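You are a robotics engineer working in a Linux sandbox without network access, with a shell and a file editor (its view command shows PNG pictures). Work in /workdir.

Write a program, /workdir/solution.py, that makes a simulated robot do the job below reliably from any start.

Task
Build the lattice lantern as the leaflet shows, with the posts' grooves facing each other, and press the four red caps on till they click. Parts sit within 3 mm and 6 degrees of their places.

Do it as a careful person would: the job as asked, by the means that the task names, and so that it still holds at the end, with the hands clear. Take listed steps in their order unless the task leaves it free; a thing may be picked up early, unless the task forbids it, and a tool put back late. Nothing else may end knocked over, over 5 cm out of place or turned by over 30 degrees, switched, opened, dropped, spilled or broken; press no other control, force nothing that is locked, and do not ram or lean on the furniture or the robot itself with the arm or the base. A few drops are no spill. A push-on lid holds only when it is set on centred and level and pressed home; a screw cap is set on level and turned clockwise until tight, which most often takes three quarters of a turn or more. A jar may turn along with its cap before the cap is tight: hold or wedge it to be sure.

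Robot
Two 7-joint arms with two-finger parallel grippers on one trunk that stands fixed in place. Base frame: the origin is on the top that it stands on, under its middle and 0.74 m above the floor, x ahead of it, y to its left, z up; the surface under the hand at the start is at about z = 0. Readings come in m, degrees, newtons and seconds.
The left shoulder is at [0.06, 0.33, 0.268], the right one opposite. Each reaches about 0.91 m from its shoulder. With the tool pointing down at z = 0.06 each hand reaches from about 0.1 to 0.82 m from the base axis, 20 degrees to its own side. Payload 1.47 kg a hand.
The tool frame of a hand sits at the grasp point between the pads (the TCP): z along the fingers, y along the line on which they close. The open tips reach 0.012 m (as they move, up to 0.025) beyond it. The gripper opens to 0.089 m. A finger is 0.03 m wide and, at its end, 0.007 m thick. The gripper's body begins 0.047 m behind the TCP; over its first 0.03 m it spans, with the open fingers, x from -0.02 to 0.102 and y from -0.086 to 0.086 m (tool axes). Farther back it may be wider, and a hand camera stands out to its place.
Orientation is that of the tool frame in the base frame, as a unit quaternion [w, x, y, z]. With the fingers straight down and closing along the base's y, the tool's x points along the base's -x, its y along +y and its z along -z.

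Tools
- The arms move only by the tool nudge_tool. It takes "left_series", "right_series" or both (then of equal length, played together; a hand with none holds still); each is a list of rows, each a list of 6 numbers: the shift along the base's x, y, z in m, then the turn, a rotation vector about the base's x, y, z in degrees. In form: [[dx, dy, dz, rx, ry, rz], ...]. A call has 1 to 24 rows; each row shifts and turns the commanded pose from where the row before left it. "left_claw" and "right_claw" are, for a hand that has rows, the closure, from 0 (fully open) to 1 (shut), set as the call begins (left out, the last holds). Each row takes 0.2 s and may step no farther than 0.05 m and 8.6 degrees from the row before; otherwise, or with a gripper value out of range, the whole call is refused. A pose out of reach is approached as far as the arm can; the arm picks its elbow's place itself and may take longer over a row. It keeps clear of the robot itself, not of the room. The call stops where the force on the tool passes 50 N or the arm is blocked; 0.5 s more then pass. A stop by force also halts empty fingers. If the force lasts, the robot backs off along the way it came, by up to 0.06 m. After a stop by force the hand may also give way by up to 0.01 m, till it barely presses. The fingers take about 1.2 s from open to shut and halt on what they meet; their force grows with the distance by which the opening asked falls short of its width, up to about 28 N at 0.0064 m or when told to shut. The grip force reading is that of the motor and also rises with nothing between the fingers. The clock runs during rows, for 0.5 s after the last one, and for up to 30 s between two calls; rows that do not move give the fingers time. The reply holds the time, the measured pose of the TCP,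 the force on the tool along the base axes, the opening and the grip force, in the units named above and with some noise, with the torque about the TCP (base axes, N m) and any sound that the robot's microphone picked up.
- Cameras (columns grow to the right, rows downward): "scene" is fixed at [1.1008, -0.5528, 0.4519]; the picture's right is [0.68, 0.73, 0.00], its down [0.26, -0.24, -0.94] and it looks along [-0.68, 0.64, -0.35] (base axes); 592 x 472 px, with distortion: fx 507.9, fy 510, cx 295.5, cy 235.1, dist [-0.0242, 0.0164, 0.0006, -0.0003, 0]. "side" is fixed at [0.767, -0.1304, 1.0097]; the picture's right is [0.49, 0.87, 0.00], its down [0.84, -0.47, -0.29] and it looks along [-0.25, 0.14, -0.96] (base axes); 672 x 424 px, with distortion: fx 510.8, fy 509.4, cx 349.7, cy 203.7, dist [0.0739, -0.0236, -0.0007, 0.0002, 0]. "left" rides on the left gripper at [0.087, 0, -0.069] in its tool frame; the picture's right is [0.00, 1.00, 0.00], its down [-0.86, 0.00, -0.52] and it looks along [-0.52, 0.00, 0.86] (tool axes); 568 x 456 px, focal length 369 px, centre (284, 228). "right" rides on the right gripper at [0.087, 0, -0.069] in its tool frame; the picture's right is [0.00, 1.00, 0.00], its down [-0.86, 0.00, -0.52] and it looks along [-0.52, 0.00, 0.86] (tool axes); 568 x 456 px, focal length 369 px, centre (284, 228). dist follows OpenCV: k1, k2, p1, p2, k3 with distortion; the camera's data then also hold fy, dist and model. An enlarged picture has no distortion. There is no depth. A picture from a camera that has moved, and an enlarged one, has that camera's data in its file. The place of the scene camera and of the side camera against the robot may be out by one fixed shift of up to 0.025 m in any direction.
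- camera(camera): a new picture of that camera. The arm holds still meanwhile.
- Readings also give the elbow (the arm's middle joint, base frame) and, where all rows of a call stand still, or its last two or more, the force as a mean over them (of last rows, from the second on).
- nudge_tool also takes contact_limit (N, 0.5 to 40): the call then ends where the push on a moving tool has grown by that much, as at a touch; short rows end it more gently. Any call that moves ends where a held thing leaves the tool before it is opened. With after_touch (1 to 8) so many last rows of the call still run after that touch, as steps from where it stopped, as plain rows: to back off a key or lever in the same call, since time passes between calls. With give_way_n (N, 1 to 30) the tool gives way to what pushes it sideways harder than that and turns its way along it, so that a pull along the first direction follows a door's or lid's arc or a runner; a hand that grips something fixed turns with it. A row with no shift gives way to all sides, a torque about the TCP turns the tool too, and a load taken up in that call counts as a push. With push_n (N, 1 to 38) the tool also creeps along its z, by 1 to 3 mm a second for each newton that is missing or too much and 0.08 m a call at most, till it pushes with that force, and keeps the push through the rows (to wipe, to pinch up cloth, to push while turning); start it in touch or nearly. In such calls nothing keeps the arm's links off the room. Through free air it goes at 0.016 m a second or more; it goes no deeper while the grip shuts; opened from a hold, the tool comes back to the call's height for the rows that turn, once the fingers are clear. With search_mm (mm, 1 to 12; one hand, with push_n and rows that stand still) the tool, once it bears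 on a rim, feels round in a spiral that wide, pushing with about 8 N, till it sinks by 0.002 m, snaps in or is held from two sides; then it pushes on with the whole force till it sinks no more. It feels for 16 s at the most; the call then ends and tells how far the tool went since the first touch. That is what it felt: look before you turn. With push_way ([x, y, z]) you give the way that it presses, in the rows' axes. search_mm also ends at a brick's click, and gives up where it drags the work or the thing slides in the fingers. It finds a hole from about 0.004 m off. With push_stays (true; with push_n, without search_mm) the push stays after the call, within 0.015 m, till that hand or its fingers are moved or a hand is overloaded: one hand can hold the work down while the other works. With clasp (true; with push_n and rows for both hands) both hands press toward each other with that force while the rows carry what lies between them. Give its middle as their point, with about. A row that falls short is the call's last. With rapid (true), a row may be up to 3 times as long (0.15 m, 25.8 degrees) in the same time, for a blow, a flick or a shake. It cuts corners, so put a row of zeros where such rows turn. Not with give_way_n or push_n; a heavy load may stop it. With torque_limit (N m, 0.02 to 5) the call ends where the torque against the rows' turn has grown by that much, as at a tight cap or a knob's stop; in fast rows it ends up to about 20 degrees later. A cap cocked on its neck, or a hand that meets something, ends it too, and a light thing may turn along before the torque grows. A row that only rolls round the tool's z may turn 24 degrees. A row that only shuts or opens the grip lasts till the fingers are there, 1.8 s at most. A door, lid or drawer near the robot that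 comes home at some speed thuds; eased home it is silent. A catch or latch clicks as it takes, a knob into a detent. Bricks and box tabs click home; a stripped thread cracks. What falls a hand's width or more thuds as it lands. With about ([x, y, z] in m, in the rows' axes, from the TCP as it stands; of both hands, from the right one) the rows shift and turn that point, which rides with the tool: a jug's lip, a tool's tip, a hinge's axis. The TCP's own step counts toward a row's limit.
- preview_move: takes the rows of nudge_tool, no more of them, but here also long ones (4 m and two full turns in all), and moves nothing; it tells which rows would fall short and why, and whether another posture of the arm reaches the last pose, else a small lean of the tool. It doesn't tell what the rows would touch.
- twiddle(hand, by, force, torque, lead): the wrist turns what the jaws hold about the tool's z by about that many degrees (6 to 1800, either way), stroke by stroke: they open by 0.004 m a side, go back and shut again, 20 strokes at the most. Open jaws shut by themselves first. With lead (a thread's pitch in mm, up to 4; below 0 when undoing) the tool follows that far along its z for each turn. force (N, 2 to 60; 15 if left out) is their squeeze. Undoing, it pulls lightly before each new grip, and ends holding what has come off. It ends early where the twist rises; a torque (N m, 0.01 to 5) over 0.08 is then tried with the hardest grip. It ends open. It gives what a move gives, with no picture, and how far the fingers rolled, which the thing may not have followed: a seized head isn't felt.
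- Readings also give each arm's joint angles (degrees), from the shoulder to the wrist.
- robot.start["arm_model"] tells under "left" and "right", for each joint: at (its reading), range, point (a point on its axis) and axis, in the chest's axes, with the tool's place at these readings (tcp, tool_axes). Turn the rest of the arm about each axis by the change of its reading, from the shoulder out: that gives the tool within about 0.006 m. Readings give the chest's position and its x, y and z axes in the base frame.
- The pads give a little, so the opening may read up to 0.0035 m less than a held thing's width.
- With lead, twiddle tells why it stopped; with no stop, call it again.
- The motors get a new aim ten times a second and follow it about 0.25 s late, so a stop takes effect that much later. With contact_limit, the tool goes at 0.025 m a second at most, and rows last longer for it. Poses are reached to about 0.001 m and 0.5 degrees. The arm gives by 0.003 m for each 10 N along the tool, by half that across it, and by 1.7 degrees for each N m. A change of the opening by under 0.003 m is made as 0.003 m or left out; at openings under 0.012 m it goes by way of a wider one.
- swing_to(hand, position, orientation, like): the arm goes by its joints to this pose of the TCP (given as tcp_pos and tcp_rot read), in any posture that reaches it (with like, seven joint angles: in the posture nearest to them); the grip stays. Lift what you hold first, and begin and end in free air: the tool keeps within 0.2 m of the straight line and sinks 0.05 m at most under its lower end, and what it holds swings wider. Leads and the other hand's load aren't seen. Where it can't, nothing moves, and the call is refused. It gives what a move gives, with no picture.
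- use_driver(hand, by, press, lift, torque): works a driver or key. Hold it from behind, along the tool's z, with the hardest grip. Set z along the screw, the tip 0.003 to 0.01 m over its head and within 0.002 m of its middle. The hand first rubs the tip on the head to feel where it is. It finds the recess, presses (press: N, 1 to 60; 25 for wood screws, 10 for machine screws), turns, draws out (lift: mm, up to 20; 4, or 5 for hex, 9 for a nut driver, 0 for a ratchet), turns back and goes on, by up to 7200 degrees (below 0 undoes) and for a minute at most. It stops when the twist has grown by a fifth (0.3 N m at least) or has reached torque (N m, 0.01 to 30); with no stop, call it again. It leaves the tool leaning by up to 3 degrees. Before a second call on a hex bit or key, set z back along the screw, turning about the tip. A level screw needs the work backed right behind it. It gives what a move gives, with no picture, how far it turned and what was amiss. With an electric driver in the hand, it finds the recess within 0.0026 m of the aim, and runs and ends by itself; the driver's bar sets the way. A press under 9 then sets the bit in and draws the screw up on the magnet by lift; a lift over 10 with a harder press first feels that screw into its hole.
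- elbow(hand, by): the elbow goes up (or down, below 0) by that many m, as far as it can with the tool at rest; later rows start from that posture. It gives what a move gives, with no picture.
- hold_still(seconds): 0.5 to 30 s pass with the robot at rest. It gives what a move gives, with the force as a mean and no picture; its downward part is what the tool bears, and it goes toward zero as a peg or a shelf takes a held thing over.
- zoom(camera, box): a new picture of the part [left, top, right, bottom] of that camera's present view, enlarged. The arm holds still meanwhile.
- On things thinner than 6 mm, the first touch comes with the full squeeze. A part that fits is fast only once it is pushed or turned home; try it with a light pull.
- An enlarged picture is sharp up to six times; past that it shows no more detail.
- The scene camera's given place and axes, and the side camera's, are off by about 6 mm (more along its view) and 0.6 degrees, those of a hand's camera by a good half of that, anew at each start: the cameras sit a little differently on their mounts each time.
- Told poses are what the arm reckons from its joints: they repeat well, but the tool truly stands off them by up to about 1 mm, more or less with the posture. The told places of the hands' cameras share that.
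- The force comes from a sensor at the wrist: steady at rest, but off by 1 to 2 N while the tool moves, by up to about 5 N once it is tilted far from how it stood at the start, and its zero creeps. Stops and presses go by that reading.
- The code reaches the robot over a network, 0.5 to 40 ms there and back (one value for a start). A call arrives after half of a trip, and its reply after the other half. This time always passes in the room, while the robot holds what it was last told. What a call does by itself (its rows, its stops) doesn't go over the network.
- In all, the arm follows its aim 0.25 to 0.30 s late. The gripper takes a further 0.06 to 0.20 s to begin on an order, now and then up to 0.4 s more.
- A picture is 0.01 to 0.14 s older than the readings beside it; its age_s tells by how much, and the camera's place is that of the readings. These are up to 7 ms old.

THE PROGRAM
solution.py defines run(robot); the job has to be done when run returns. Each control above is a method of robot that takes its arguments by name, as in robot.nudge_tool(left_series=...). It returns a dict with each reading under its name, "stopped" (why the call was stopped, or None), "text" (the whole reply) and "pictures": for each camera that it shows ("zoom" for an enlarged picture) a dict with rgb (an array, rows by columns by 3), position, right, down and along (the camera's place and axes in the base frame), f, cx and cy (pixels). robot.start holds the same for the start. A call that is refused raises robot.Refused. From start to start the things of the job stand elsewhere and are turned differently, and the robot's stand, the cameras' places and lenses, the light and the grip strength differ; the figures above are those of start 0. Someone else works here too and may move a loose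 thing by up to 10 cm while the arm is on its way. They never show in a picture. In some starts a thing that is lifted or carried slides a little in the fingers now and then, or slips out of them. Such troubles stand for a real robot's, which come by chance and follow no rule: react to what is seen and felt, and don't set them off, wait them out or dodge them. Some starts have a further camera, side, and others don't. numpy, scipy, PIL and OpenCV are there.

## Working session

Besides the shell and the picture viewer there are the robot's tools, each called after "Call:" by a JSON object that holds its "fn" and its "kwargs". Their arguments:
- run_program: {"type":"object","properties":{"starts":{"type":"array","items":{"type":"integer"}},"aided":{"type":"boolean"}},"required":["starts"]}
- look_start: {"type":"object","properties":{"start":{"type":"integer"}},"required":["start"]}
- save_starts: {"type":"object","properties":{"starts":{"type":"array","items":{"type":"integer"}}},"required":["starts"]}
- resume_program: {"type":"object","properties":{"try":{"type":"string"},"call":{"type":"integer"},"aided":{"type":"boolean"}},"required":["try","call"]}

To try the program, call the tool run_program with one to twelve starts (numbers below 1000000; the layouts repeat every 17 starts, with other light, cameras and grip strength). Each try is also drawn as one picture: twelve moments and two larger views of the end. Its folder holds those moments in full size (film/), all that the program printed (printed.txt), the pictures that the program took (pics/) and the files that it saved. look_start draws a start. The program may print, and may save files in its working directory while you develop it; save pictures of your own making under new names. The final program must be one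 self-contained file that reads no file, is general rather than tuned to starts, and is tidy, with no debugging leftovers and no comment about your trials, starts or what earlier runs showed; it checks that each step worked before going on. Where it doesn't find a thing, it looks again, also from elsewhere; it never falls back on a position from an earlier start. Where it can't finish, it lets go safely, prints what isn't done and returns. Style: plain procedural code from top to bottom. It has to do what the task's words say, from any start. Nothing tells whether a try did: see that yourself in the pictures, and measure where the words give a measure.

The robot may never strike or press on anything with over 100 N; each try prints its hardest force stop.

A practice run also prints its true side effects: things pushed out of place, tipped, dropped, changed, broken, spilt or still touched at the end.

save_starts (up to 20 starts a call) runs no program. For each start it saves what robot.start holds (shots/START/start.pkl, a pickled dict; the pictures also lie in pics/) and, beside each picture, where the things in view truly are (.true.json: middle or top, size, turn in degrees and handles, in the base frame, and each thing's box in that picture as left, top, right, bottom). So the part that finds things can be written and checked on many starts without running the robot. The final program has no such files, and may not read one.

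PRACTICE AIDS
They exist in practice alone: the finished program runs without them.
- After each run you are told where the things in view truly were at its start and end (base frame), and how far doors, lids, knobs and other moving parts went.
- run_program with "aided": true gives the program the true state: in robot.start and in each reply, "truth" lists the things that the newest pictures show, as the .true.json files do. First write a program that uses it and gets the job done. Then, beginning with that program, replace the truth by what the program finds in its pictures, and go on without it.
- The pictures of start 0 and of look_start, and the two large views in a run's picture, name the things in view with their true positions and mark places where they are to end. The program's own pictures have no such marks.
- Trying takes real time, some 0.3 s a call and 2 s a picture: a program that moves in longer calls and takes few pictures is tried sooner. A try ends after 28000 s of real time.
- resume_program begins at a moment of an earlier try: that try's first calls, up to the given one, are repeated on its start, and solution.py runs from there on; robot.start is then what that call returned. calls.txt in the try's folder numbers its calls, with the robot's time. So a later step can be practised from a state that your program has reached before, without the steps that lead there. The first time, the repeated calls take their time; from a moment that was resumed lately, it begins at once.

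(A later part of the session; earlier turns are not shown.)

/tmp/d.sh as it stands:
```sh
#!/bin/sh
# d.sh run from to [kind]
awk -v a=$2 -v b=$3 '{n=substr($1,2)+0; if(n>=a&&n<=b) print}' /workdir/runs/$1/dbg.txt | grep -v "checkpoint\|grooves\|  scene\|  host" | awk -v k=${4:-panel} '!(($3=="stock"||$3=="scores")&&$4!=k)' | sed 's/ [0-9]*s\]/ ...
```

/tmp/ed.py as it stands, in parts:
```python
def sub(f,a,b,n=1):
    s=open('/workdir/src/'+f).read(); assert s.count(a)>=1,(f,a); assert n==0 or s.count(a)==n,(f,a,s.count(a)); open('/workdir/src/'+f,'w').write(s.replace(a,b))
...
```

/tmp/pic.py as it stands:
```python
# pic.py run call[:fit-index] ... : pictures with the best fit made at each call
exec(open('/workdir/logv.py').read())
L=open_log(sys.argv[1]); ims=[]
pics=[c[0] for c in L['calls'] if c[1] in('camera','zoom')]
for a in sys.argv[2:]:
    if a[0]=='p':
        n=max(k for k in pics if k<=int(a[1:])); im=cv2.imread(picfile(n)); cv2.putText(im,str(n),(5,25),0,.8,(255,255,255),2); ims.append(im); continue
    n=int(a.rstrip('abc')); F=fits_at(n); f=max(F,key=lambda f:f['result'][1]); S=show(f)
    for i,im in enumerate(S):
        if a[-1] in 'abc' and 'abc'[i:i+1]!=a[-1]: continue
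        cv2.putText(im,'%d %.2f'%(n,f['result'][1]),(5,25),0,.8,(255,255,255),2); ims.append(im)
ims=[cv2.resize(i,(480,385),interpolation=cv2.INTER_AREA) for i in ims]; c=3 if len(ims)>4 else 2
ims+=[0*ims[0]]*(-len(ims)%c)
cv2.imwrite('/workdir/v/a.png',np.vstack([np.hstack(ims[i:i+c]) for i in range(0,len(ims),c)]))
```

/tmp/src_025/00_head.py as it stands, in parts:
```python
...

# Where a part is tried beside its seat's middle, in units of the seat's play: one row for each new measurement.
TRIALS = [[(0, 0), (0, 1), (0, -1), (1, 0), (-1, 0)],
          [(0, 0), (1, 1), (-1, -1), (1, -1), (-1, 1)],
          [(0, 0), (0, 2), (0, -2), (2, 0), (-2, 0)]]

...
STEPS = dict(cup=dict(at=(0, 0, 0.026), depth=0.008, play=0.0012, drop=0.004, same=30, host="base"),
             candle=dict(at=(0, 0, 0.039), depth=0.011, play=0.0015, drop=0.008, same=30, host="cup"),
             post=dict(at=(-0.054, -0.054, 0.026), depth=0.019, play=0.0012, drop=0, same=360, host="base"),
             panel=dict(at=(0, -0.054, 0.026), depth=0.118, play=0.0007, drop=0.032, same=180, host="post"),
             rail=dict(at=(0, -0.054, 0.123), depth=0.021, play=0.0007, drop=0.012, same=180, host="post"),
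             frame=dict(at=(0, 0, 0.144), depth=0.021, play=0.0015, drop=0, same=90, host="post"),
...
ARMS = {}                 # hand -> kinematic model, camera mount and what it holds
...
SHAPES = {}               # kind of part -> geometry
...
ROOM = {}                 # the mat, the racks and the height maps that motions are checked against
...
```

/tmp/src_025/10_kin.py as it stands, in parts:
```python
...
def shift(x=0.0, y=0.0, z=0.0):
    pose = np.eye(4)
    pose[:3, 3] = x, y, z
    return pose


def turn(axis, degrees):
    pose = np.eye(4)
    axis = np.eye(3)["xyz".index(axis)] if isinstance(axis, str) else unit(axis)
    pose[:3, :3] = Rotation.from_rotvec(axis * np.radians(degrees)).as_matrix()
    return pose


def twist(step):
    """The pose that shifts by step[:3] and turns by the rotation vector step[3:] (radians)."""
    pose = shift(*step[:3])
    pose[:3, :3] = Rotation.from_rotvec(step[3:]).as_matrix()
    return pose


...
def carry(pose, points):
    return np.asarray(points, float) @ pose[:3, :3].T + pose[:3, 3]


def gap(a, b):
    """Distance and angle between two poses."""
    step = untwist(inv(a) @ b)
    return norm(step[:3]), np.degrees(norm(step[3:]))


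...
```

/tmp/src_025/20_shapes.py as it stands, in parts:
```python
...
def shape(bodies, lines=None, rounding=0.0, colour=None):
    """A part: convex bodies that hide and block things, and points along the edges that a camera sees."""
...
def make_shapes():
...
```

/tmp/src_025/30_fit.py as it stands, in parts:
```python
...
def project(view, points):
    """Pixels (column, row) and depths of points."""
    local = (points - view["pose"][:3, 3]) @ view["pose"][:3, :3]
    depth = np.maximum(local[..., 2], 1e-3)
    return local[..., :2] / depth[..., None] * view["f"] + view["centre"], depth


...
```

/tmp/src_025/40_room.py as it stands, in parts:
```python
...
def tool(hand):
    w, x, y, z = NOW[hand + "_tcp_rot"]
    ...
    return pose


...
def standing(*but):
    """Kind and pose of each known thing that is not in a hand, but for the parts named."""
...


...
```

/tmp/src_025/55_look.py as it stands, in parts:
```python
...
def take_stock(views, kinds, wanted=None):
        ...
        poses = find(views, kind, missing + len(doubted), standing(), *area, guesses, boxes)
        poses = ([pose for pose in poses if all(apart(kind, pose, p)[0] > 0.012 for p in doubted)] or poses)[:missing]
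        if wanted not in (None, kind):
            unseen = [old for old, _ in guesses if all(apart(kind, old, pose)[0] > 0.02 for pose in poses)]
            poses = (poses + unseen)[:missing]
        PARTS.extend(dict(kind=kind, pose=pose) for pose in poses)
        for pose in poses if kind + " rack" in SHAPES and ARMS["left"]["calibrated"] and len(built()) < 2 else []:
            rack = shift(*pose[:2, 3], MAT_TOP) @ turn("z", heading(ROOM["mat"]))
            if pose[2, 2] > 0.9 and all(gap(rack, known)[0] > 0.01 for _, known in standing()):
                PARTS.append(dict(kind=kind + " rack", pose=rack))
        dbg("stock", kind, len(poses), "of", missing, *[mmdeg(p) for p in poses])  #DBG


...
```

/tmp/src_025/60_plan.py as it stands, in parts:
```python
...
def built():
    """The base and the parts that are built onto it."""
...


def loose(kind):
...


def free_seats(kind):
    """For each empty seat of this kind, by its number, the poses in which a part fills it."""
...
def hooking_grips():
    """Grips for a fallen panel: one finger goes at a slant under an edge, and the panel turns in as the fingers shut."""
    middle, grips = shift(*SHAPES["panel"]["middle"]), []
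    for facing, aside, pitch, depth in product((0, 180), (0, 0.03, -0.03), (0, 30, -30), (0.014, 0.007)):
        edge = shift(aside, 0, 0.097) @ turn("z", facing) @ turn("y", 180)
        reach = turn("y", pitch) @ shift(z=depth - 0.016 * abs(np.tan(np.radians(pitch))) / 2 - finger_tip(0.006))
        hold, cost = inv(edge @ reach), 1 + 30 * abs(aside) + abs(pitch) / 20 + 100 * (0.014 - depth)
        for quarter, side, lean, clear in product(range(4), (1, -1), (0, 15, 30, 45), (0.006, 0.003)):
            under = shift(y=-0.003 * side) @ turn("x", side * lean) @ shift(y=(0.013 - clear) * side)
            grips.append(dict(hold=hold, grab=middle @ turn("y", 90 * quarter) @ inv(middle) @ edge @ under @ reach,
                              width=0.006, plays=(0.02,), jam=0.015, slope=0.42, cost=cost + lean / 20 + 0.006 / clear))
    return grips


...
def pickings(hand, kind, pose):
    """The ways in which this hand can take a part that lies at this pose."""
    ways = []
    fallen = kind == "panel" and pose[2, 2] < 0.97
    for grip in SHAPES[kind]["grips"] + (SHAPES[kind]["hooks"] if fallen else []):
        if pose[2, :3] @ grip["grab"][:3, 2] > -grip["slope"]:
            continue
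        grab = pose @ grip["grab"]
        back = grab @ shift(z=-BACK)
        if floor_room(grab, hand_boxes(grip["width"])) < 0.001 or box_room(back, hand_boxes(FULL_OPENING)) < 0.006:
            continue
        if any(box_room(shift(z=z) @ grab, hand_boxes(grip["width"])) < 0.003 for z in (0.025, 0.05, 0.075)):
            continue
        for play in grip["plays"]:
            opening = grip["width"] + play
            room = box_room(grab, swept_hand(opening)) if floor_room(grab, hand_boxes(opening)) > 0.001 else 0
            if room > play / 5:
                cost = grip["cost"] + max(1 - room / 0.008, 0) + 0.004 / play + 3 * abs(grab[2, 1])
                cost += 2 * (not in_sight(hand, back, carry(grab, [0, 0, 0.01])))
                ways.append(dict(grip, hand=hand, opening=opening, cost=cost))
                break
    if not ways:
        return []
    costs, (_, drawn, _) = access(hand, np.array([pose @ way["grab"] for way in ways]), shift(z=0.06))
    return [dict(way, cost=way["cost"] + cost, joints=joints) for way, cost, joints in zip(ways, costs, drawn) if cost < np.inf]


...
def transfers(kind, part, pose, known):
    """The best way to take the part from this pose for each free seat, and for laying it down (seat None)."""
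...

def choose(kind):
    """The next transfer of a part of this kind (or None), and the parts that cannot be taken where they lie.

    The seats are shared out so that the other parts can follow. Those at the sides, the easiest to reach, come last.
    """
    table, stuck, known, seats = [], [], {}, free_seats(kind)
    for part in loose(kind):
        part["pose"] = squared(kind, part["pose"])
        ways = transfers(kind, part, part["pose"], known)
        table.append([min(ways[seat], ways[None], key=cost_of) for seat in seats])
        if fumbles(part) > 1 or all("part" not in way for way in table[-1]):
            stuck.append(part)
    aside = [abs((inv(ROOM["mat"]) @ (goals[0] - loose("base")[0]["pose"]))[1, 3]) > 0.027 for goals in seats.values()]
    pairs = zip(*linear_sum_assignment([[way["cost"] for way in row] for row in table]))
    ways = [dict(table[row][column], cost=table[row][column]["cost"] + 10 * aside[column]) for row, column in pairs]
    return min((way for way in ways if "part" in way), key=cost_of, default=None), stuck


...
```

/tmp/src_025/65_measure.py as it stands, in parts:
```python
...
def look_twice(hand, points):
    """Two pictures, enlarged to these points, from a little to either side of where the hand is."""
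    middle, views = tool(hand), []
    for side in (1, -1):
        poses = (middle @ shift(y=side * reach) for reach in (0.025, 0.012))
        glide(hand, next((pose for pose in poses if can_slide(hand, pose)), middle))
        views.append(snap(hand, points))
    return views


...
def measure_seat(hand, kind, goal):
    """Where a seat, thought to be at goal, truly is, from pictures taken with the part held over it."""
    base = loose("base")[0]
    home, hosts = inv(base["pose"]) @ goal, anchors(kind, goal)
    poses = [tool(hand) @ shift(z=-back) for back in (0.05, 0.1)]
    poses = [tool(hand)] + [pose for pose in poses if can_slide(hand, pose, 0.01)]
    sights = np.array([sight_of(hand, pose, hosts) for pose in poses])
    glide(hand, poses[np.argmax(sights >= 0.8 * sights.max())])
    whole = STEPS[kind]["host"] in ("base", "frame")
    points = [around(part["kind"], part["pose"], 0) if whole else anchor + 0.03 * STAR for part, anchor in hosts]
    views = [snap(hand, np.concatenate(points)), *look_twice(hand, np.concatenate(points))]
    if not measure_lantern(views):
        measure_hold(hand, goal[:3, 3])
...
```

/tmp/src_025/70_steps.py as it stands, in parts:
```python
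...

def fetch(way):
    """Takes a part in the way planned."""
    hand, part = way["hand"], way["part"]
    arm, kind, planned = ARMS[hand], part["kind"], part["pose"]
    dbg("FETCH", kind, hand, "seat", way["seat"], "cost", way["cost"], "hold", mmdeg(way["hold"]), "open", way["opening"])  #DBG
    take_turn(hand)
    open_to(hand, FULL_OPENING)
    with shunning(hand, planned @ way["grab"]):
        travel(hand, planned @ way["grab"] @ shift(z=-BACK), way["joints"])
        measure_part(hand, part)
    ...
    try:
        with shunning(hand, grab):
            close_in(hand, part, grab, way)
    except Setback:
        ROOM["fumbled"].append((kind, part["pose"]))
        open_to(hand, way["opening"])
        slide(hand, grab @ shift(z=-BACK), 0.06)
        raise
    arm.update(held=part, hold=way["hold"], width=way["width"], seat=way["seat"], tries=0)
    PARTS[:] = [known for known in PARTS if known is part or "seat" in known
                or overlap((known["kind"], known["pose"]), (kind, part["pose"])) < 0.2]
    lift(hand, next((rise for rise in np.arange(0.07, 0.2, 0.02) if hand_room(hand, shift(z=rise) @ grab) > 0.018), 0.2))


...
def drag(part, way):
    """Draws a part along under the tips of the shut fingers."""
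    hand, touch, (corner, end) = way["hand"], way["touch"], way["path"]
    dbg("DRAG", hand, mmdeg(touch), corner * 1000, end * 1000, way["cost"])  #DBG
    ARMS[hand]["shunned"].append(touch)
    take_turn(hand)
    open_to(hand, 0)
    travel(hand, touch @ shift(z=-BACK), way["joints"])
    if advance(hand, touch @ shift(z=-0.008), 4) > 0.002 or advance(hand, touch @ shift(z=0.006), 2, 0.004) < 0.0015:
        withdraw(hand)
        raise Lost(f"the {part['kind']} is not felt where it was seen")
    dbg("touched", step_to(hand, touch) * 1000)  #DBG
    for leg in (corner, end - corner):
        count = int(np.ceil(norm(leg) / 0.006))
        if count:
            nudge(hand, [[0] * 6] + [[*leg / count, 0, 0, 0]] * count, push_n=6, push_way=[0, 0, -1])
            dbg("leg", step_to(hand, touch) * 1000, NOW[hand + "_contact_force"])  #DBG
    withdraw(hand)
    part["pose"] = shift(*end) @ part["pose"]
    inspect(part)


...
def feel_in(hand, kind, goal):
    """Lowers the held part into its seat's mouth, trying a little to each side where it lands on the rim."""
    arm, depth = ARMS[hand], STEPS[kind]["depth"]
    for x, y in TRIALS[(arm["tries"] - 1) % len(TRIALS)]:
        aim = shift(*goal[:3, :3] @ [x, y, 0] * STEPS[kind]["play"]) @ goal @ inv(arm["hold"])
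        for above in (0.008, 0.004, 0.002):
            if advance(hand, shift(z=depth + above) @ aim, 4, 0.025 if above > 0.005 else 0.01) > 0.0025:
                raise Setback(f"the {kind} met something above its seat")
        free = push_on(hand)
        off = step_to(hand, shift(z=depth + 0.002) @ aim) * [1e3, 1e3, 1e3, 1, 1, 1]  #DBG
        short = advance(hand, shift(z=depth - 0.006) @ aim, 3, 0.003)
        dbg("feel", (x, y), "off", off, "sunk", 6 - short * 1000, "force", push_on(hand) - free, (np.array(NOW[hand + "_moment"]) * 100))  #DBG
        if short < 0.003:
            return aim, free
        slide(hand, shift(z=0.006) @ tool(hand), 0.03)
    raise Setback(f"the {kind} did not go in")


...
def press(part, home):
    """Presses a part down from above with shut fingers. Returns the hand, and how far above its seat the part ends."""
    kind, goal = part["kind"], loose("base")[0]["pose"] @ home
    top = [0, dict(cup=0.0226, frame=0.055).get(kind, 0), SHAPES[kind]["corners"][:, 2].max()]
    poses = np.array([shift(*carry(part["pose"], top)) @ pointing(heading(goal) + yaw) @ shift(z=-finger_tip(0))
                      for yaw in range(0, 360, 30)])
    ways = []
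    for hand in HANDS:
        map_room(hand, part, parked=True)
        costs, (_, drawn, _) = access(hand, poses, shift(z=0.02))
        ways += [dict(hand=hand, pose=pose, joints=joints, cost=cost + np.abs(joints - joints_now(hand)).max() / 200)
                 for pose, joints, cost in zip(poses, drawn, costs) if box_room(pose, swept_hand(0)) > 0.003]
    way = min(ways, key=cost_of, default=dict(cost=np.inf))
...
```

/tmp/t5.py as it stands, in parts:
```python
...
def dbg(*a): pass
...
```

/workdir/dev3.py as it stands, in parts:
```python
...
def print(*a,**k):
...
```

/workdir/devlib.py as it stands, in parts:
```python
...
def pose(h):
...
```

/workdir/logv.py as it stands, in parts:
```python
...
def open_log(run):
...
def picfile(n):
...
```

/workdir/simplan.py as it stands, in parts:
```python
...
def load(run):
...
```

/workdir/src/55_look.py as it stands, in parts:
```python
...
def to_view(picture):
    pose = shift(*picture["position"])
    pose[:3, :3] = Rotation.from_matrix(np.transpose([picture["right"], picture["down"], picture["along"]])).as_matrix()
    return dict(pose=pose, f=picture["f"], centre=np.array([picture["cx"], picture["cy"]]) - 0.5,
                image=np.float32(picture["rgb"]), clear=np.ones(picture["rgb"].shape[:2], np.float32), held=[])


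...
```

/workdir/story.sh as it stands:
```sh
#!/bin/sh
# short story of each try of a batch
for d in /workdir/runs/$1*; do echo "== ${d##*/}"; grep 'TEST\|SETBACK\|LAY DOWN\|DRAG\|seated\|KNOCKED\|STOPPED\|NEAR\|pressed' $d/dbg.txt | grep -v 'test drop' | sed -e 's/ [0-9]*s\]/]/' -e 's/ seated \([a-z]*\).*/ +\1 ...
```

```bash
cd /workdir && cat > /tmp/e1.py <<'EOF'
exec(open('/tmp/ed.py').read())
sub('55_look.py','''            if pose[2, 2] > 0.9 and all(gap(rack, known)[0] > 0.01 for _, known in standing()):''',
'''            if pose[2, 2] > 0.9 and all(gap(rack, known["pose"])[0] > 0.01 for known in loose(kind + " rack")):''')
sub('60_plan.py','''            under = shift(y=-0.003 * side) @ turn("x", side * lean) @ shift(y=(0.013 - clear) * side)
            grips.append(dict(hold=hold, grab=middle @ turn("y", 90 * quarter) @ inv(middle) @ edge @ under @ reach,
                              width=0.006, plays=(0.02,), jam=0.015, slope=0.42, cost=cost + lean / 20 + 0.006 / clear))''',
'''            opening = clear + 0.013 + (depth + 0.003) * np.tan(np.radians(lean))
            under = shift(y=-0.003 * side) @ turn("x", side * lean) @ shift(y=(opening / 2 - clear) * side)
            grips.append(dict(hold=hold, grab=middle @ turn("y", 90 * quarter) @ inv(middle) @ edge @ under @ reach, width=0.006,
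                              plays=(opening - 0.006,), jam=0.015, slope=0.42, cost=cost + lean / 20 + 0.006 / clear))''')
sub('60_plan.py','if room > play / 5:','if room > min(play / 5, 0.004):')
sub('00_head.py','''# Where a part is tried beside its seat's middle, in units of the seat's play: one row for each new measurement.
TRIALS = [[(0, 0), (0, 1), (0, -1), (1, 0), (-1, 0)],
          [(0, 0), (1, 1), (-1, -1), (1, -1), (-1, 1)],
          [(0, 0), (0, 2), (0, -2), (2, 0), (-2, 0)]]''',
'''# How a part is shifted (x, y) and turned when it lands on its seat's rim, in units of the seat's play. Each is also
# tried the opposite way. One row for each new measurement.
TRIALS = [[(0, 1, 0), (1, 0, 0)], [(0, 1, 1), (0, 1, -1), (0, 2, 0)], [(1, 1, 0), (1, -1, 0), (0, 0, 1)],
          [(2, 0, 0), (0, 2, 1), (0, 2, -1)]]''')
sub('70_steps.py','''    arm, depth = ARMS[hand], STEPS[kind]["depth"]
    for x, y in TRIALS[(arm["tries"] - 1) % len(TRIALS)]:
        aim = shift(*goal[:3, :3] @ [x, y, 0] * STEPS[kind]["play"]) @ goal @ inv(arm["hold"])''',
'''    arm, depth = ARMS[hand], STEPS[kind]["depth"]
    trials = [np.multiply(trial, sign) for trial in TRIALS[(arm["tries"] - 1) % len(TRIALS)] for sign in (1, -1)]
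    for x, y, yaw in np.array([(0, 0, 0), *trials]) * STEPS[kind]["play"]:
        aim = goal @ twist([x, y, 0, 0, 0, yaw / 0.05]) @ inv(arm["hold"])''')
sub('70_steps.py','dbg("feel", (x, y),','dbg("feel", np.array([x, y, yaw]) * 1000,')
sub('65_measure.py','''    poses = [tool(hand) @ shift(z=-back) for back in (0.05, 0.1)]''','''    poses = [tool(hand) @ shift(aside, 0, -back) for aside in (0, 0.06, -0.06) for back in (0.05, 0.1)]''')
sub('65_measure.py','''    middle, views = tool(hand), []
    for side in (1, -1):
        poses = (middle @ shift(y=side * reach) for reach in (0.025, 0.012))''','''    middle, views = tool(hand), []
    level = np.eye(3)[int(abs(middle[2, 1]) < 0.9)]
    for side in (1, -1):
        poses = (middle @ shift(*level * side * reach) for reach in (0.025, 0.012))''')
sub('70_steps.py','''    top = [0, dict(cup=0.0226, frame=0.055).get(kind, 0), SHAPES[kind]["corners"][:, 2].max()]
''','''    rim_point = [0, dict(cup=0.0226, frame=0.055).get(kind, 0), SHAPES[kind]["corners"][:, 2].max()]
    top = max((carry(turn("z", yaw), rim_point) for yaw in range(0, 360, 90)), key=lambda point: part["pose"][2, :3] @ point)
''')
sub('70_steps.py','norm(leg) / 0.006','norm(leg) / 0.004')
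# make way
sub('60_plan.py','''def choose(kind):''','''def at_side(pose):
    """Whether a seat lies at the lantern's left or right, where a hand can also come in level."""
    return abs((inv(ROOM["mat"]) @ (pose - loose("base")[0]["pose"]))[1, 3]) > 0.027


def making_way():
    """The transfer of a rail from a seat at a side to one that a rail lying on its face cannot be brought to, or None."""
    seats = free_seats("rail")
    if any(at_side(goals[0]) for goals in seats.values()) or any(abs(part["pose"][2, 2]) > 0.3 for part in loose("rail")):
        return None
    movable = [part for part in built() if part["kind"] == "rail" and at_side(part["pose"])]
    ways = [way for part in movable for seat, way in transfers("rail", part, part["pose"], {}).items() if seat in seats]
    return min((way for way in ways if "part" in way), key=cost_of, default=None)


def choose(kind):''')
sub('60_plan.py','''    aside = [abs((inv(ROOM["mat"]) @ (goals[0] - loose("base")[0]["pose"]))[1, 3]) > 0.027 for goals in seats.values()]
''','''    aside = [at_side(goals[0]) for goals in seats.values()]
''')
sub('80_run.py','''    fetch(way)
''','''    fetch((kind == "rail" and way["seat"] is None and making_way()) or way)
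''')
sub('70_steps.py','''    arm.update(held=part, hold=way["hold"], width=way["width"], seat=way["seat"], tries=0)
''','''    arm.update(held=part, hold=way["hold"], width=way["width"], seat=way["seat"], tries=0)
    part.pop("seat", None)
''')
EOF
python /tmp/e1.py && ./build.sh 'MAXSET=12; DROPS=dict(panel=1); AGAIN=dict(panel=2); SKIP=("cup","candle"); LAST="panel"; SEED=2'
```

```text
2316 solution.py
```

Call:
{"fn": "run_program", "kwargs": {"starts": [83,86,88,94]}}

```text
start 83: the program ran to its end; ended at 1177 s after 847 calls; force stops 0; side effects: none; picture: runs/027_start83/film.png
truly, at the start (base frame, m): oak lantern base middle [0.475, 0.17, 0.029], turned 90.0 degrees; red candle cup middle [0.679, -0.089, 0.024], turned 34.0 degrees; battery candle middle [0.605, 0.299, 0.037], turned 138.0 degrees; grooved walnut post middle [0.596, -0.155, 0.096], turned 90.0 degrees; lattice panel middle [0.542, 0.475, 0.064], turned 90.0 degrees; maple rail middle [0.398, 0.335, 0.022], turned 90.0 degrees; grooved walnut post middle [0.542, -0.155, 0.096], turned 90.0 degrees; lattice panel middle [0.494, 0.475, 0.064], turned 90.0 degrees; maple rail middle [0.446, 0.335, 0.022], turned 90.0 degrees; grooved walnut post middle [0.488, -0.155, 0.096], turned 90.0 degrees; lattice panel middle [0.446, 0.475, 0.064], turned 90.0 degrees; maple rail middle [0.494, 0.335, 0.022], turned 90.0 degrees; grooved walnut post middle [0.434, -0.155, 0.096], turned 90.0 degrees; lattice panel middle [0.398, 0.475, 0.064], turned 90.0 degrees; maple rail middle [0.542, 0.335, 0.022], turned 90.0 degrees; oak top frame middle [0.46, -0.013, 0.017], turned 90.0 degrees
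truly, at the end (base frame, m): oak lantern base middle [0.475, 0.171, 0.029], turned 90.0 degrees; red candle cup middle [0.679, -0.089, 0.024], turned 34.0 degrees; battery candle middle [0.605, 0.299, 0.037], turned 138.0 degrees; grooved walnut post middle [0.529, 0.117, 0.098], turned 90.0 degrees; lattice panel middle [0.528, 0.171, 0.086], turned -90.0 degrees; maple rail middle [0.395, 0.335, 0.022], turned 94.0 degrees; grooved walnut post middle [0.42, 0.117, 0.098], turned 0.0 degrees; lattice panel middle [0.475, 0.117, 0.086], turned 179.0 degrees; maple rail middle [0.448, 0.334, 0.022], turned 87.0 degrees; grooved walnut post middle [0.421, 0.225, 0.098], turned -90.0 degrees; lattice panel middle [0.421, 0.172, 0.086], turned 89.0 degrees; maple rail middle [0.494, 0.335, 0.022], turned 90.0 degrees; grooved walnut post middle [0.529, 0.225, 0.098], turned 180.0 degrees; lattice panel middle [0.475, 0.225, 0.086], turned -1.0 degrees; maple rail middle [0.542, 0.335, 0.022], turned 90.0 degrees; oak top frame middle [0.46, -0.013, 0.017], turned 90.0 degrees
test ends
real 1353 cpu 216 calls 845 sim 1176.7

start 86: the program ran to its end; ended at 1462 s after 1058 calls; force stops 0; side effects: none; picture: runs/027_start86/film.png
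truly, at the start (base frame, m): oak lantern base middle [0.425, 0.02, 0.029], turned 90.0 degrees; red candle cup middle [0.623, -0.314, 0.024], turned -145.0 degrees; battery candle middle [0.579, 0.143, 0.037], turned -99.0 degrees; grooved walnut post middle [0.546, -0.305, 0.096], turned 90.0 degrees; lattice panel middle [0.492, 0.325, 0.064], turned 90.0 degrees; maple rail middle [0.32, 0.162, 0.022], turned -137.0 degrees; grooved walnut post middle [0.492, -0.305, 0.096], turned 90.0 degrees; lattice panel middle [0.444, 0.325, 0.064], turned 90.0 degrees; maple rail middle [0.404, 0.21, 0.022], turned -105.0 degrees; grooved walnut post middle [0.438, -0.305, 0.096], turned 90.0 degrees; lattice panel middle [0.396, 0.325, 0.064], turned 90.0 degrees; maple rail middle [0.444, 0.185, 0.022], turned 90.0 degrees; grooved walnut post middle [0.384, -0.305, 0.096], turned 90.0 degrees; lattice panel middle [0.348, 0.325, 0.064], turned 90.0 degrees; maple rail middle [0.492, 0.185, 0.022], turned 90.0 degrees; oak top frame middle [0.41, -0.163, 0.017], turned 90.0 degrees
truly, at the end (base frame, m): oak lantern base middle [0.424, 0.02, 0.029], turned 90.0 degrees; red candle cup middle [0.623, -0.314, 0.024], turned -145.0 degrees; battery candle middle [0.579, 0.143, 0.037], turned -99.0 degrees; grooved walnut post middle [0.479, 0.074, 0.098], turned -179.0 degrees; lattice panel middle [0.37, 0.02, 0.086], turned 180.0 degrees; maple rail middle [0.32, 0.162, 0.022], turned -137.0 degrees; grooved walnut post middle [0.371, 0.074, 0.098], turned -90.0 degrees; lattice panel middle [0.479, 0.02, 0.086], turned -90.0 degrees; maple rail middle [0.404, 0.21, 0.022], turned -105.0 degrees; grooved walnut post middle [0.37, -0.034, 0.098], turned 0.0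 degrees; lattice panel middle [0.424, 0.074, 0.086], turned 0.0 degrees; maple rail middle [0.444, 0.185, 0.022], turned 90.0 degrees; grooved walnut post middle [0.478, -0.034, 0.098], turned 88.0 degrees; lattice panel middle [0.424, -0.033, 0.086], turned 4.0 degrees; maple rail middle [0.492, 0.185, 0.022], turned 90.0 degrees; oak top frame middle [0.41, -0.163, 0.017], turned 90.0 degrees
test ends
real 1748 cpu 287 calls 1058 sim 1461.2

start 88: the program ran to its end; ended at 1761 s after 1101 calls; force stops 0; side effects: lantern cap2 on the floor; picture: runs/027_start88/film.png
truly, at the start (base frame, m): oak lantern base middle [0.425, 0.02, 0.029], turned 90.0 degrees; red candle cup middle [0.626, -0.08, 0.024], turned 0.0 degrees; battery candle middle [0.625, -0.252, 0.037], turned 106.0 degrees; grooved walnut post middle [0.546, -0.305, 0.096], turned 90.0 degrees; lattice panel middle [0.492, 0.325, 0.064], turned 90.0 degrees; maple rail middle [0.307, 0.068, 0.022], turned -73.0 degrees; grooved walnut post middle [0.492, -0.305, 0.096], turned 90.0 degrees; lattice panel middle [0.444, 0.325, 0.064], turned 90.0 degrees; maple rail middle [0.264, 0.318, 0.01], turned 132.0 degrees; grooved walnut post middle [0.438, -0.305, 0.096], turned 90.0 degrees; lattice panel middle [0.396, 0.325, 0.064], turned 90.0 degrees; maple rail middle [0.457, 0.419, 0.022], turned -4.0 degrees; grooved walnut post middle [0.384, -0.305, 0.096], turned 90.0 degrees; lattice panel middle [0.348, 0.325, 0.064], turned 90.0 degrees; maple rail middle [0.464, 0.2, 0.022], turned -173.0 degrees; oak top frame middle [0.41, -0.163, 0.017], turned 90.0 degrees
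truly, at the end (base frame, m): oak lantern base middle [0.425, 0.02, 0.029], turned 90.0 degrees; red candle cup middle [0.626, -0.08, 0.024], turned 0.0 degrees; battery candle middle [0.625, -0.252, 0.037], turned 106.0 degrees; grooved walnut post middle [0.479, 0.075, 0.098], turned -180.0 degrees; lattice panel middle [0.426, -0.033, 0.086], turned -180.0 degrees; maple rail middle [0.307, 0.068, 0.022], turned -73.0 degrees; grooved walnut post middle [0.48, -0.033, 0.098], turned 90.0 degrees; lattice panel middle [0.479, 0.02, 0.086], turned -90.0 degrees; maple rail middle [0.264, 0.318, 0.01], turned 132.0 degrees; grooved walnut post middle [0.371, -0.034, 0.098], turned -1.0 degrees; lattice panel middle [0.535, -0.101, 0.02], turned -169.0 degrees; maple rail middle [0.457, 0.419, 0.022], turned -4.0 degrees; grooved walnut post middle [0.371, 0.074, 0.098], turned -90.0 degrees; lattice panel middle [0.372, 0.02, 0.086], turned 90.0 degrees; maple rail middle [0.464, 0.2, 0.022], turned -173.0 degrees; oak top frame middle [0.41, -0.163, 0.017], turned 90.0 degrees
test ends
real 2054 cpu 624 calls 1101 sim 1760.9

start 94: the program ran to its end; ended at 1596 s after 968 calls; force stops 0; side effects: none; picture: runs/027_start94/film.png
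truly, at the start (base frame, m): oak lantern base middle [0.425, 0.02, 0.029], turned 90.0 degrees; red candle cup middle [0.618, -0.226, 0.024], turned -5.0 degrees; battery candle middle [0.61, 0.065, 0.037], turned -114.0 degrees; grooved walnut post middle [0.546, -0.305, 0.096], turned 90.0 degrees; lattice panel middle [0.492, 0.325, 0.064], turned 90.0 degrees; maple rail middle [0.288, 0.006, 0.01], turned 96.0 degrees; grooved walnut post middle [0.492, -0.305, 0.096], turned 90.0 degrees; lattice panel middle [0.444, 0.325, 0.064], turned 90.0 degrees; maple rail middle [0.396, 0.185, 0.022], turned 90.0 degrees; grooved walnut post middle [0.438, -0.305, 0.096], turned 90.0 degrees; lattice panel middle [0.396, 0.325, 0.064], turned 90.0 degrees; maple rail middle [0.444, 0.185, 0.022], turned 90.0 degrees; grooved walnut post middle [0.384, -0.305, 0.096], turned 90.0 degrees; lattice panel middle [0.348, 0.325, 0.064], turned 90.0 degrees; maple rail middle [0.492, 0.185, 0.022], turned 90.0 degrees; oak top frame middle [0.413, -0.15, 0.017], turned -88.0 degrees
truly, at the end (base frame, m): oak lantern base middle [0.425, 0.02, 0.029], turned 90.0 degrees; red candle cup middle [0.618, -0.226, 0.024], turned -5.0 degrees; battery candle middle [0.61, 0.065, 0.037], turned -114.0 degrees; grooved walnut post middle [0.371, 0.074, 0.098], turned -90.0 degrees; lattice panel middle [0.588, 0.213, 0.015], turned 89.0 degrees; maple rail middle [0.288, 0.006, 0.01], turned 96.0 degrees; grooved walnut post middle [0.371, -0.034, 0.098], turned -1.0 degrees; lattice panel middle [0.371, 0.02, 0.086], turned -90.0 degrees; maple rail middle [0.396, 0.185, 0.022], turned 90.0 degrees; grooved walnut post middle [0.479, 0.074, 0.098], turned -180.0 degrees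; lattice panel middle [0.426, 0.074, 0.086], turned 0.0 degrees; maple rail middle [0.444, 0.185, 0.022], turned 90.0 degrees; grooved walnut post middle [0.479, -0.034, 0.098], turned 90.0 degrees; lattice panel middle [0.479, 0.02, 0.086], turned -91.0 degrees; maple rail middle [0.492, 0.185, 0.022], turned 90.0 degrees; oak top frame middle [0.413, -0.15, 0.017], turned -88.0 degrees
test ends
real 1797 cpu 562 calls 968 sim 1595.8
```

```bash
cd /workdir; ./story.sh 027 100; python /tmp/t10.py 027_start83 027_start86 027_start88 027_start94 | sed 's/np.float64//g; s/[()]//g' | cut -c1-200
```

```text
== 027_start83
[124] +post [178] +post [230] +post [289] +post [321] the panel has slid in the fingers [360] +panel [378] TEST DROP panel (448 472 118|0 -0 90) [382] left [412] NEAR LEAFLET 0 [ 35 -13 -27 103 151   36 110.8] [448] the panel has slid in the fingers [494] +panel [502] the panel lies otherwise than it seemed [558] +panel [565] the panel lies otherwise than it seemed [572] the panel lies otherwise than it seemed [628] +panel [628] TEST AGAIN panel [649] TEST DROP panel (578 -79 110|-8 -15 -136) [653] left [736] +panel [736] TEST AGAIN panel [756] TEST DROP panel (598 149 112|-2 1 -48) [760] left [845] +panel 
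== 027_start86
[151] +post [204] +post [211] the post lies otherwise than it seemed [262] +post [314] +post [380] +panel [400] TEST DROP panel (390 138 188|-0 0 89) [404] left [456] the fingers did not close on the panel as they should [512] +panel [519] the panel lies otherwise than it seemed [599] the panel did not go in [671] +panel [726] +panel [726] TEST AGAIN panel [747] TEST DROP panel (527 -77 140|17 -5 -120) [751] left [835] +panel [835] TEST AGAIN panel [855] TEST DROP panel (536 133 117|9 -1 -56) [859] left [955] the panel did not go in [1020] the panel did not go in [1058] +panel 
== 027_start88
[124] +post [179] +post [186] the post lies otherwise than it seemed [238] +post [289] +post [309] TEST DROP panel (450 264 165|0 -1 129) [313] left [395] +panel [454] +panel [513] +panel [574] +panel [574] TEST AGAIN panel [593] TEST DROP panel (471 198 79|-1 9 -86) [597] left [681] +panel [681] TEST AGAIN panel [703] TEST DROP panel (546 -157 98|-9 -8 -167) [707] left [742] no panel can be gripped where it lies [775] no panel can be gripped where it lies [809] no panel can be gripped where it lies [842] no panel can be gripped where it lies [875] no panel can be gripped where it lies [909] no panel can be gripped where it lies [942] no panel can be gripped where it lies [975] no panel can be gripped where it lies [1009] no panel can be gripped where it lies [1042] no panel can be gripped where it lies [1075] no panel can be gripped where it lies [1101] TEST FAILED panel 
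== 027_start94
[80] the post lies otherwise than it seemed [131] +post [184] +post [237] +post [289] +post [347] +panel [406] +panel [426] TEST DROP panel (509 198 193|0 -0 121) [430] left [523] +panel [523] no panel can be gripped where it lies [557] no panel can be gripped where it lies [594] no panel can be gripped where it lies [628] no panel can be gripped where it lies [662] no panel can be gripped where it lies [699] no panel can be gripped where it lies [733] no panel can be gripped where it lies [767] no panel can be gripped where it lies [804] no panel can be gripped where it lies [838] no panel can be gripped where it lies [872] no panel can be gripped where it lies [909] no panel can be gripped where it lies [943] no panel can be gripped where it lies [968] TEST FAILED panel 
83 428 gripped went [-0.  -0.4 45.3] w 36.0 panel [3.8, 6.6, 11.3, 6.7] 18.1 last [3.5, 7.0] [30.0, 'base', 30.0, 'candle'] floor 44.6 lean 45 dF [-0.3 -0.1  0.8] dM [-3.  4.  0.]
83 696 gripped went [-0.7 -0.1 45.9] w 18.7 panel [5.6, 6.9, 5.7, 6.9] 24.2 last [5.6, 6.9] [30.0, 'base', 30.0, 'candle'] floor 82.9 lean 0 dF [-0.3  0.   0.2] dM [1. 3. 0.]
83 804 gripped went [ 0.5  1.  45.3] w 35.7 panel [6.5, 4.8, 6.5, 11.1] 22.9 last [6.1, 5.2] [5.9, 'roof', 30.0, 'base'] floor 41.0 lean 45 dF [-0.2 -0.3 -0.1] dM [-4.  2. -0.]
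86 454 gripped went [ 0.5 -0.6 45.4] w 30.0 panel [11.8, 12.0, 11.9, 12.0] 13.9 last [11.8, 11.8] [4.2, 'panel', 30.0, 'base'] floor 79.6 lean 0 dF [ 0.1  0.1 -0.2] dM [ 3. -2.  0.]
86 545 gripped went [-0.6  0.2 45.9] w 23.5 panel [6.6, 5.8, 9.4, 5.8] 19.9 last [6.6, 6.0] [3.6, 'panel', 30.0, 'base'] floor 73.3 lean 15 dF [0.1 0.1 0.2] dM [ 1. -1.  0.]
86 794 gripped went [-0.8  0.2 45.7] w 25.9 panel [3.4, 4.5, 3.8, 10.9] 27.6 last [3.5, 5.0] [14.4, 'frame', 15.4, 'roof'] floor 1.4 lean 45 dF [-0.1  0.2 -0.1] dM [1. 2. 0.]
88 640 gripped went [ 0.3 -0.  45.6] w 29.2 panel [5.3, 6.2, 11.6, 6.3] 28.6 last [5.1, 6.4] [21.5, 'panel', 22.6, 'post'] floor 9.4 lean 45 dF [-0.3 -0.1 -0.1] dM [-2.  5. -0.]
```

```bash
cd /workdir && cat > /tmp/t14.py <<'EOF'
import re,glob,sys
exec(open('/workdir/logv.py').read())
make_shapes()
def P(s):
    v=[float(x) for x in re.findall(r'-?[\d.]+',s)]; return twist(np.r_[np.array(v[:3])/1e3,np.radians(v[3:])])
for f in sorted(glob.glob('/workdir/runs/02[0-9]*/dbg.txt')):
    ls=open(f).read().split('\n')
    for i,l in enumerate(ls):
        if ' DRAG ' in l:
            end=np.array([float(x) for x in re.findall(r'\[([^\]]*)\]',l)[-1].split()])
            m=next((x for x in ls[i+1:i+14] if ' measured ' in x),None)
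            if not m: continue
            kind=m.split()[3]; ps=re.findall(r'\(([^)]*\|[^)]*)\)',m)
            if len(ps)<2: print(f[14:25],kind,'lost'); continue
            a,b=[carry(P(s),SHAPES[kind]['middle'])*1e3 for s in ps[:2]]
            print(f[14:25],kind,'z',round(a[2]),'plan',end[:2],'moved',(b-a+end)[:2].round())
EOF
python /tmp/t14.py; /tmp/d.sh 027_start88 703 745 cap 200 | grep -v lantern;  /tmp/d.sh 027_start88 60 70 cap 200 | grep "stock"; python /tmp/pic.py 027_start88 742a 742b p712 p727; cp v/a.png v/b.png
```

```text
[703] TEST DROP panel (546.3 -157.5 98.0|-9.31 -8.12 -167.84)
[706] SETBACK test drop
[707] SETBACK the panel has left the fingers
[735]    scores cap [(1.76, 0), (1.73, 0), (1.72, 0), (1.71, 0), (1.7, 0), (1.69, 0), (1.5, 0.1)]
[735] stock cap 4 of 4 (594.2 354.0 22.5|-114.45 29.47 109.29) (595.8 250.8 23.4|-8.15 92.73 7.17) (585.4 109.4 24.9|51.40 82.30 -48.96) (595.3 184.3 24.4|-46.44 85.19 40.72)
[742] measured panel (486.8 -110.3 27.3|67.70 82.56 73.85) -> (487.6 -110.1 25.2|67.59 82.35 74.23) 
[742] SETBACK no panel can be gripped where it lies
[70] stock cap 4 of 4 (593.7 353.6 23.6|-113.72 30.94 107.74) (585.9 109.7 24.0|51.85 82.81 -48.69) (595.4 184.4 24.1|-46.12 85.13 41.24) (595.3 251.2 24.0|-9.22 92.21 7.86)Traceback (most recent call last):
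  File "/tmp/t14.py", line 3, in <module>
    make_shapes()
    ~~~~~~~~~~~^^
  File "/workdir/src/20_shapes.py", line 124, in make_shapes
    form.update(rests=rests[kind], doubt=(3, 3, 4, tilt, tilt, yaw) if kind != "leaflet" else (10, 10, 2, 1, 1, 3))
                      ~~~~~^^^^^^
KeyError: 'groove'
```

View /workdir/v/b.png

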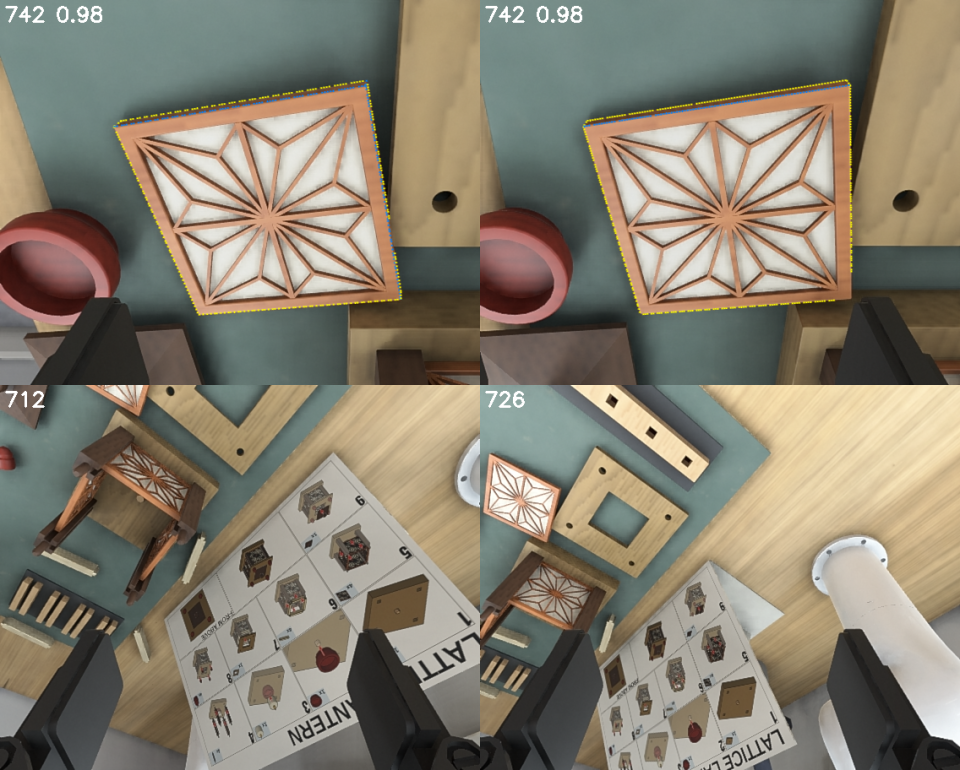

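```bash
cd /workdir && sed -i 's/^make_shapes()$//' /tmp/t14.py && python /tmp/t14.py; grep "stock cap\|SOUND" runs/027_start88/dbg.txt | sed 's/|[^)]*)/)/g' | cut -c1-150; echo; grep "stock cap\|SOUND.*thud\|TEST DROP" runs/023_start58/dbg.txt | sed 's/|[^)]*)/)/g' | cut -c1-150 | tail -22
```

```text
021_start36 cap z 9 plan [  4. -20.] moved [  6. -12.]
021_start38 post z 22 plan [ 17.7 -60.1] moved [ 15. -58.]
021_start41 rail lost
021_start41 rail z 7 plan [  8. -40.] moved [ -1. -11.]
021_start41 rail z 9 plan [  2. 140.] moved [ 3. 99.]
021_start41 rail z 8 plan [ 0. 40.] moved [-2. 24.]
021_start43 rail z 11 plan [-13.6 100.1] moved [-10.  83.]
021_start43 cap z 23 plan [34.  -0.1] moved [6. 4.]
021_start45 rail z 12 plan [-18. -40.] moved [-20.   1.]
021_start46 rail lost
021_start46 rail z 6 plan [ -26. -240.] moved [   4. -217.]
021_start46 rail z 10 plan [-26.   0.] moved [-20.  49.]
021_start46 rail z 7 plan [ -2. -40.] moved [ -1. -10.]
021_start46 cap z 11 plan [  4. -20.] moved [6. 0.]
023_start51 post z 25 plan [ 49.8 -40.2] moved [ 46. -14.]
023_start51 post z 22 plan [42.  -0.2] moved [19. -0.]
023_start58 cup z 36 plan [  1.9 -20. ] moved [-0. -2.]
023_start58 cup z 36 plan [42.  -0.2] moved [27.  1.]
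023_start58 cup z 36 plan [10.2 40. ] moved [ 3. 13.]
023_start62 post z 22 plan [35.9 20.2] moved [33. 19.]
023_start66 candle z 31 plan [-14.2  39.9] moved [-0. 11.]
023_start66 candle z 31 plan [-12.1  19.9] moved [-9. 18.]
023_start66 post z 22 plan [17.7 60.1] moved [ 1. 58.]
023_start66 post z 22 plan [54.   0.2] moved [49. -6.]
024_start70 panel z 32 plan [  0. -20.] moved [ 24. -68.]
026_start70 rail z 30 plan [-46.  20.] moved [-5. -3.]
026_start70 rail z 20 plan [58.  0.] moved [58. -1.]
026_start70 rail z 18 plan [-20.  40.] moved [-1. -2.]
026_start70 rail z 17 plan [-22.  60.] moved [-0.  1.]
026_start70 rail z 19 plan [-6. 60.] moved [-3.  1.]
026_start70 rail z 18 plan [-16.  40.] moved [ 4. -1.]
026_start70 rail z 19 plan [42.  0.] moved [27. -1.]
026_start72 panel z 35 plan [74.  0.] moved [76.  1.]
026_start72 rail z 7 plan [12.  0.] moved [ 9. -1.]
026_start72 rail z 7 plan [  2. -20.] moved [  2. -17.]
026_start72 cap z 24 plan [30.  0.] moved [8. 5.]
026_start72 cap lost
026_start72 nudge_tool lost
026_start72 cap lost
026_start81 panel z 31 plan [-39.6  39.6] moved [-2.  3.]
026_start81 panel z 30 plan [-36.8  36.8] moved [-0.  0.]
026_start81 panel z 30 plan [-35.4  35.4] moved [-7.  9.]
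026_start81 panel z 26 plan [-35.4   7.1] moved [-13.  -3.]
[70 92s] stock cap 4 of 4 (593.7 353.6 23.6) (585.9 109.7 24.0) (595.4 184.4 24.1) (595.3 251.2 24.0)
[310 423s] SOUND heard thud
[339 453s] stock cap 4 of 4 (593.8 353.8 24.1) (595.3 184.3 24.4) (585.6 109.5 24.3) (595.4 251.3 24.2)
[595 806s] SOUND heard thud, thud
[596 807s] SOUND heard thud
[625 837s] stock cap 4 of 4 (593.7 353.9 23.1) (595.4 251.7 24.0) (585.6 109.6 23.9) (595.3 184.3 24.4)
[735 999s] stock cap 4 of 4 (594.2 354.0 22.5) (595.8 250.8 23.4) (585.4 109.4 24.9) (595.3 184.3 24.4)
[768 1087s] stock cap 4 of 4 (585.4 109.5 24.1) (595.4 251.1 24.2) (593.9 354.0 23.5) (595.3 184.3 24.4)
[801 1148s] stock cap 4 of 4 (595.3 251.6 23.8) (594.0 353.9 22.7) (585.7 109.8 23.9) (595.3 184.3 24.4)
[835 1212s] stock cap 4 of 4 (594.0 353.9 22.5) (594.8 250.5 22.2) (585.5 109.3 24.7) (595.3 184.3 24.4)
[868 1297s] stock cap 4 of 4 (585.4 109.5 24.1) (593.9 354.1 23.6) (594.9 250.9 23.4) (595.3 184.3 24.4)
[901 1357s] stock cap 4 of 4 (593.6 354.0 23.6) (595.3 251.8 24.2) (585.7 110.0 24.3) (595.3 184.3 24.4)
[935 1417s] stock cap 4 of 4 (593.8 353.3 23.4) (594.4 250.4 23.4) (585.2 109.3 24.8) (595.3 184.3 24.4)
[968 1500s] stock cap 4 of 4 (585.5 109.7 24.0) (595.4 251.4 24.0) (593.9 354.1 22.9) (595.3 184.3 24.4)
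[1001 1562s] stock cap 4 of 4 (593.8 353.9 22.6) (595.6 251.5 23.3) (585.8 109.6 23.7) (595.3 184.3 24.4)
[1035 1622s] stock cap 4 of 4 (585.2 109.3 24.7) (593.7 353.4 23.2) (595.4 250.7 23.6) (595.3 184.3 24.4)
[1068 1704s] stock cap 4 of 4 (585.3 109.6 24.2) (594.7 250.9 23.0) (593.6 354.0 24.1) (595.3 184.3 24.4)
[1101 1761s] stock cap 4 of 4 (595.2 251.6 24.2) (593.6 353.8 22.8) (585.5 109.7 24.2) (595.3 184.3 24.4)

[70 94s] stock cap 4 of 4 (572.0 253.9 21.9) (528.8 92.4 22.4) (627.1 243.8 22.1) (596.5 -171.6 20.7)
[92 153s] TEST DROP cup (525.3 -168.4 119.5)
[94 156s] SOUND heard thud, thud
[123 185s] stock cap 4 of 4 (528.8 92.4 22.0) (571.8 253.8 21.6) (627.3 244.0 21.8) (594.0 -208.3 23.9)
[205 308s] TEST DROP cup (460.4 22.3 155.9)
[206 309s] SOUND heard thud
[235 343s] stock cap 4 of 4 (572.0 254.0 21.6) (627.6 243.9 20.8) (528.9 92.5 20.2) (456.8 18.4 28.2)
[304 452s] TEST DROP cup (411.5 -238.2 85.7)
[335 486s] stock cap 4 of 4 (528.9 92.2 22.2) (626.7 243.5 22.2) (571.9 253.0 22.3) (433.8 -308.4 24.3)
```

```bash
cd /workdir && cat > /tmp/t15.py <<'EOF'
exec(open('/workdir/logv.py').read())
import json,glob
L=open_log(sys.argv[1]); pt=np.array([float(x) for x in sys.argv[2].split(',')])/1e3; a,b=int(sys.argv[3]),int(sys.argv[4]); ims=[]; last=-99
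for n in [c[0] for c in L['calls'] if c[1] in('camera','zoom') and a<=c[0]<=b]:
    f=picfile(n); j=json.load(open(f[:-4]+'.json')) if os.path.exists(f[:-4]+'.json') else None
    if not j: continue
    im=cv2.imread(f); pose=shift(*j['position']); pose[:3,:3]=np.transpose([j['right'],j['down'],j['along']]); 
    px,d=project(dict(pose=pose,f=j['f'],centre=np.array([j['cx'],j['cy']])),pt); r=int(j['f']*0.11/d)
    if d>0.05 and 10<px[0]<im.shape[1]-10 and 10<px[1]<im.shape[0]-10 and n-last>int(sys.argv[5]):
        c=cv2.resize(cv2.getRectSubPix(im,(2*r,2*r),tuple(map(float,px))),(200,200)); cv2.circle(c,(100,100),18,(0,255,255),1); cv2.putText(c,str(n),(5,20),0,.6,(255,255,255),2); ims.append(c); last=n
ims=ims[:18]; ims+=[0*ims[0]]*(-len(ims)%6); cv2.imwrite('v/a.png',np.vstack([np.hstack(ims[i:i+6]) for i in range(0,len(ims),6)]))
EOF
sed -i '1a import os' /tmp/t15.py; python /tmp/t15.py 027_start88 595,184,22 10 345 3
```

```text
(no output)
```

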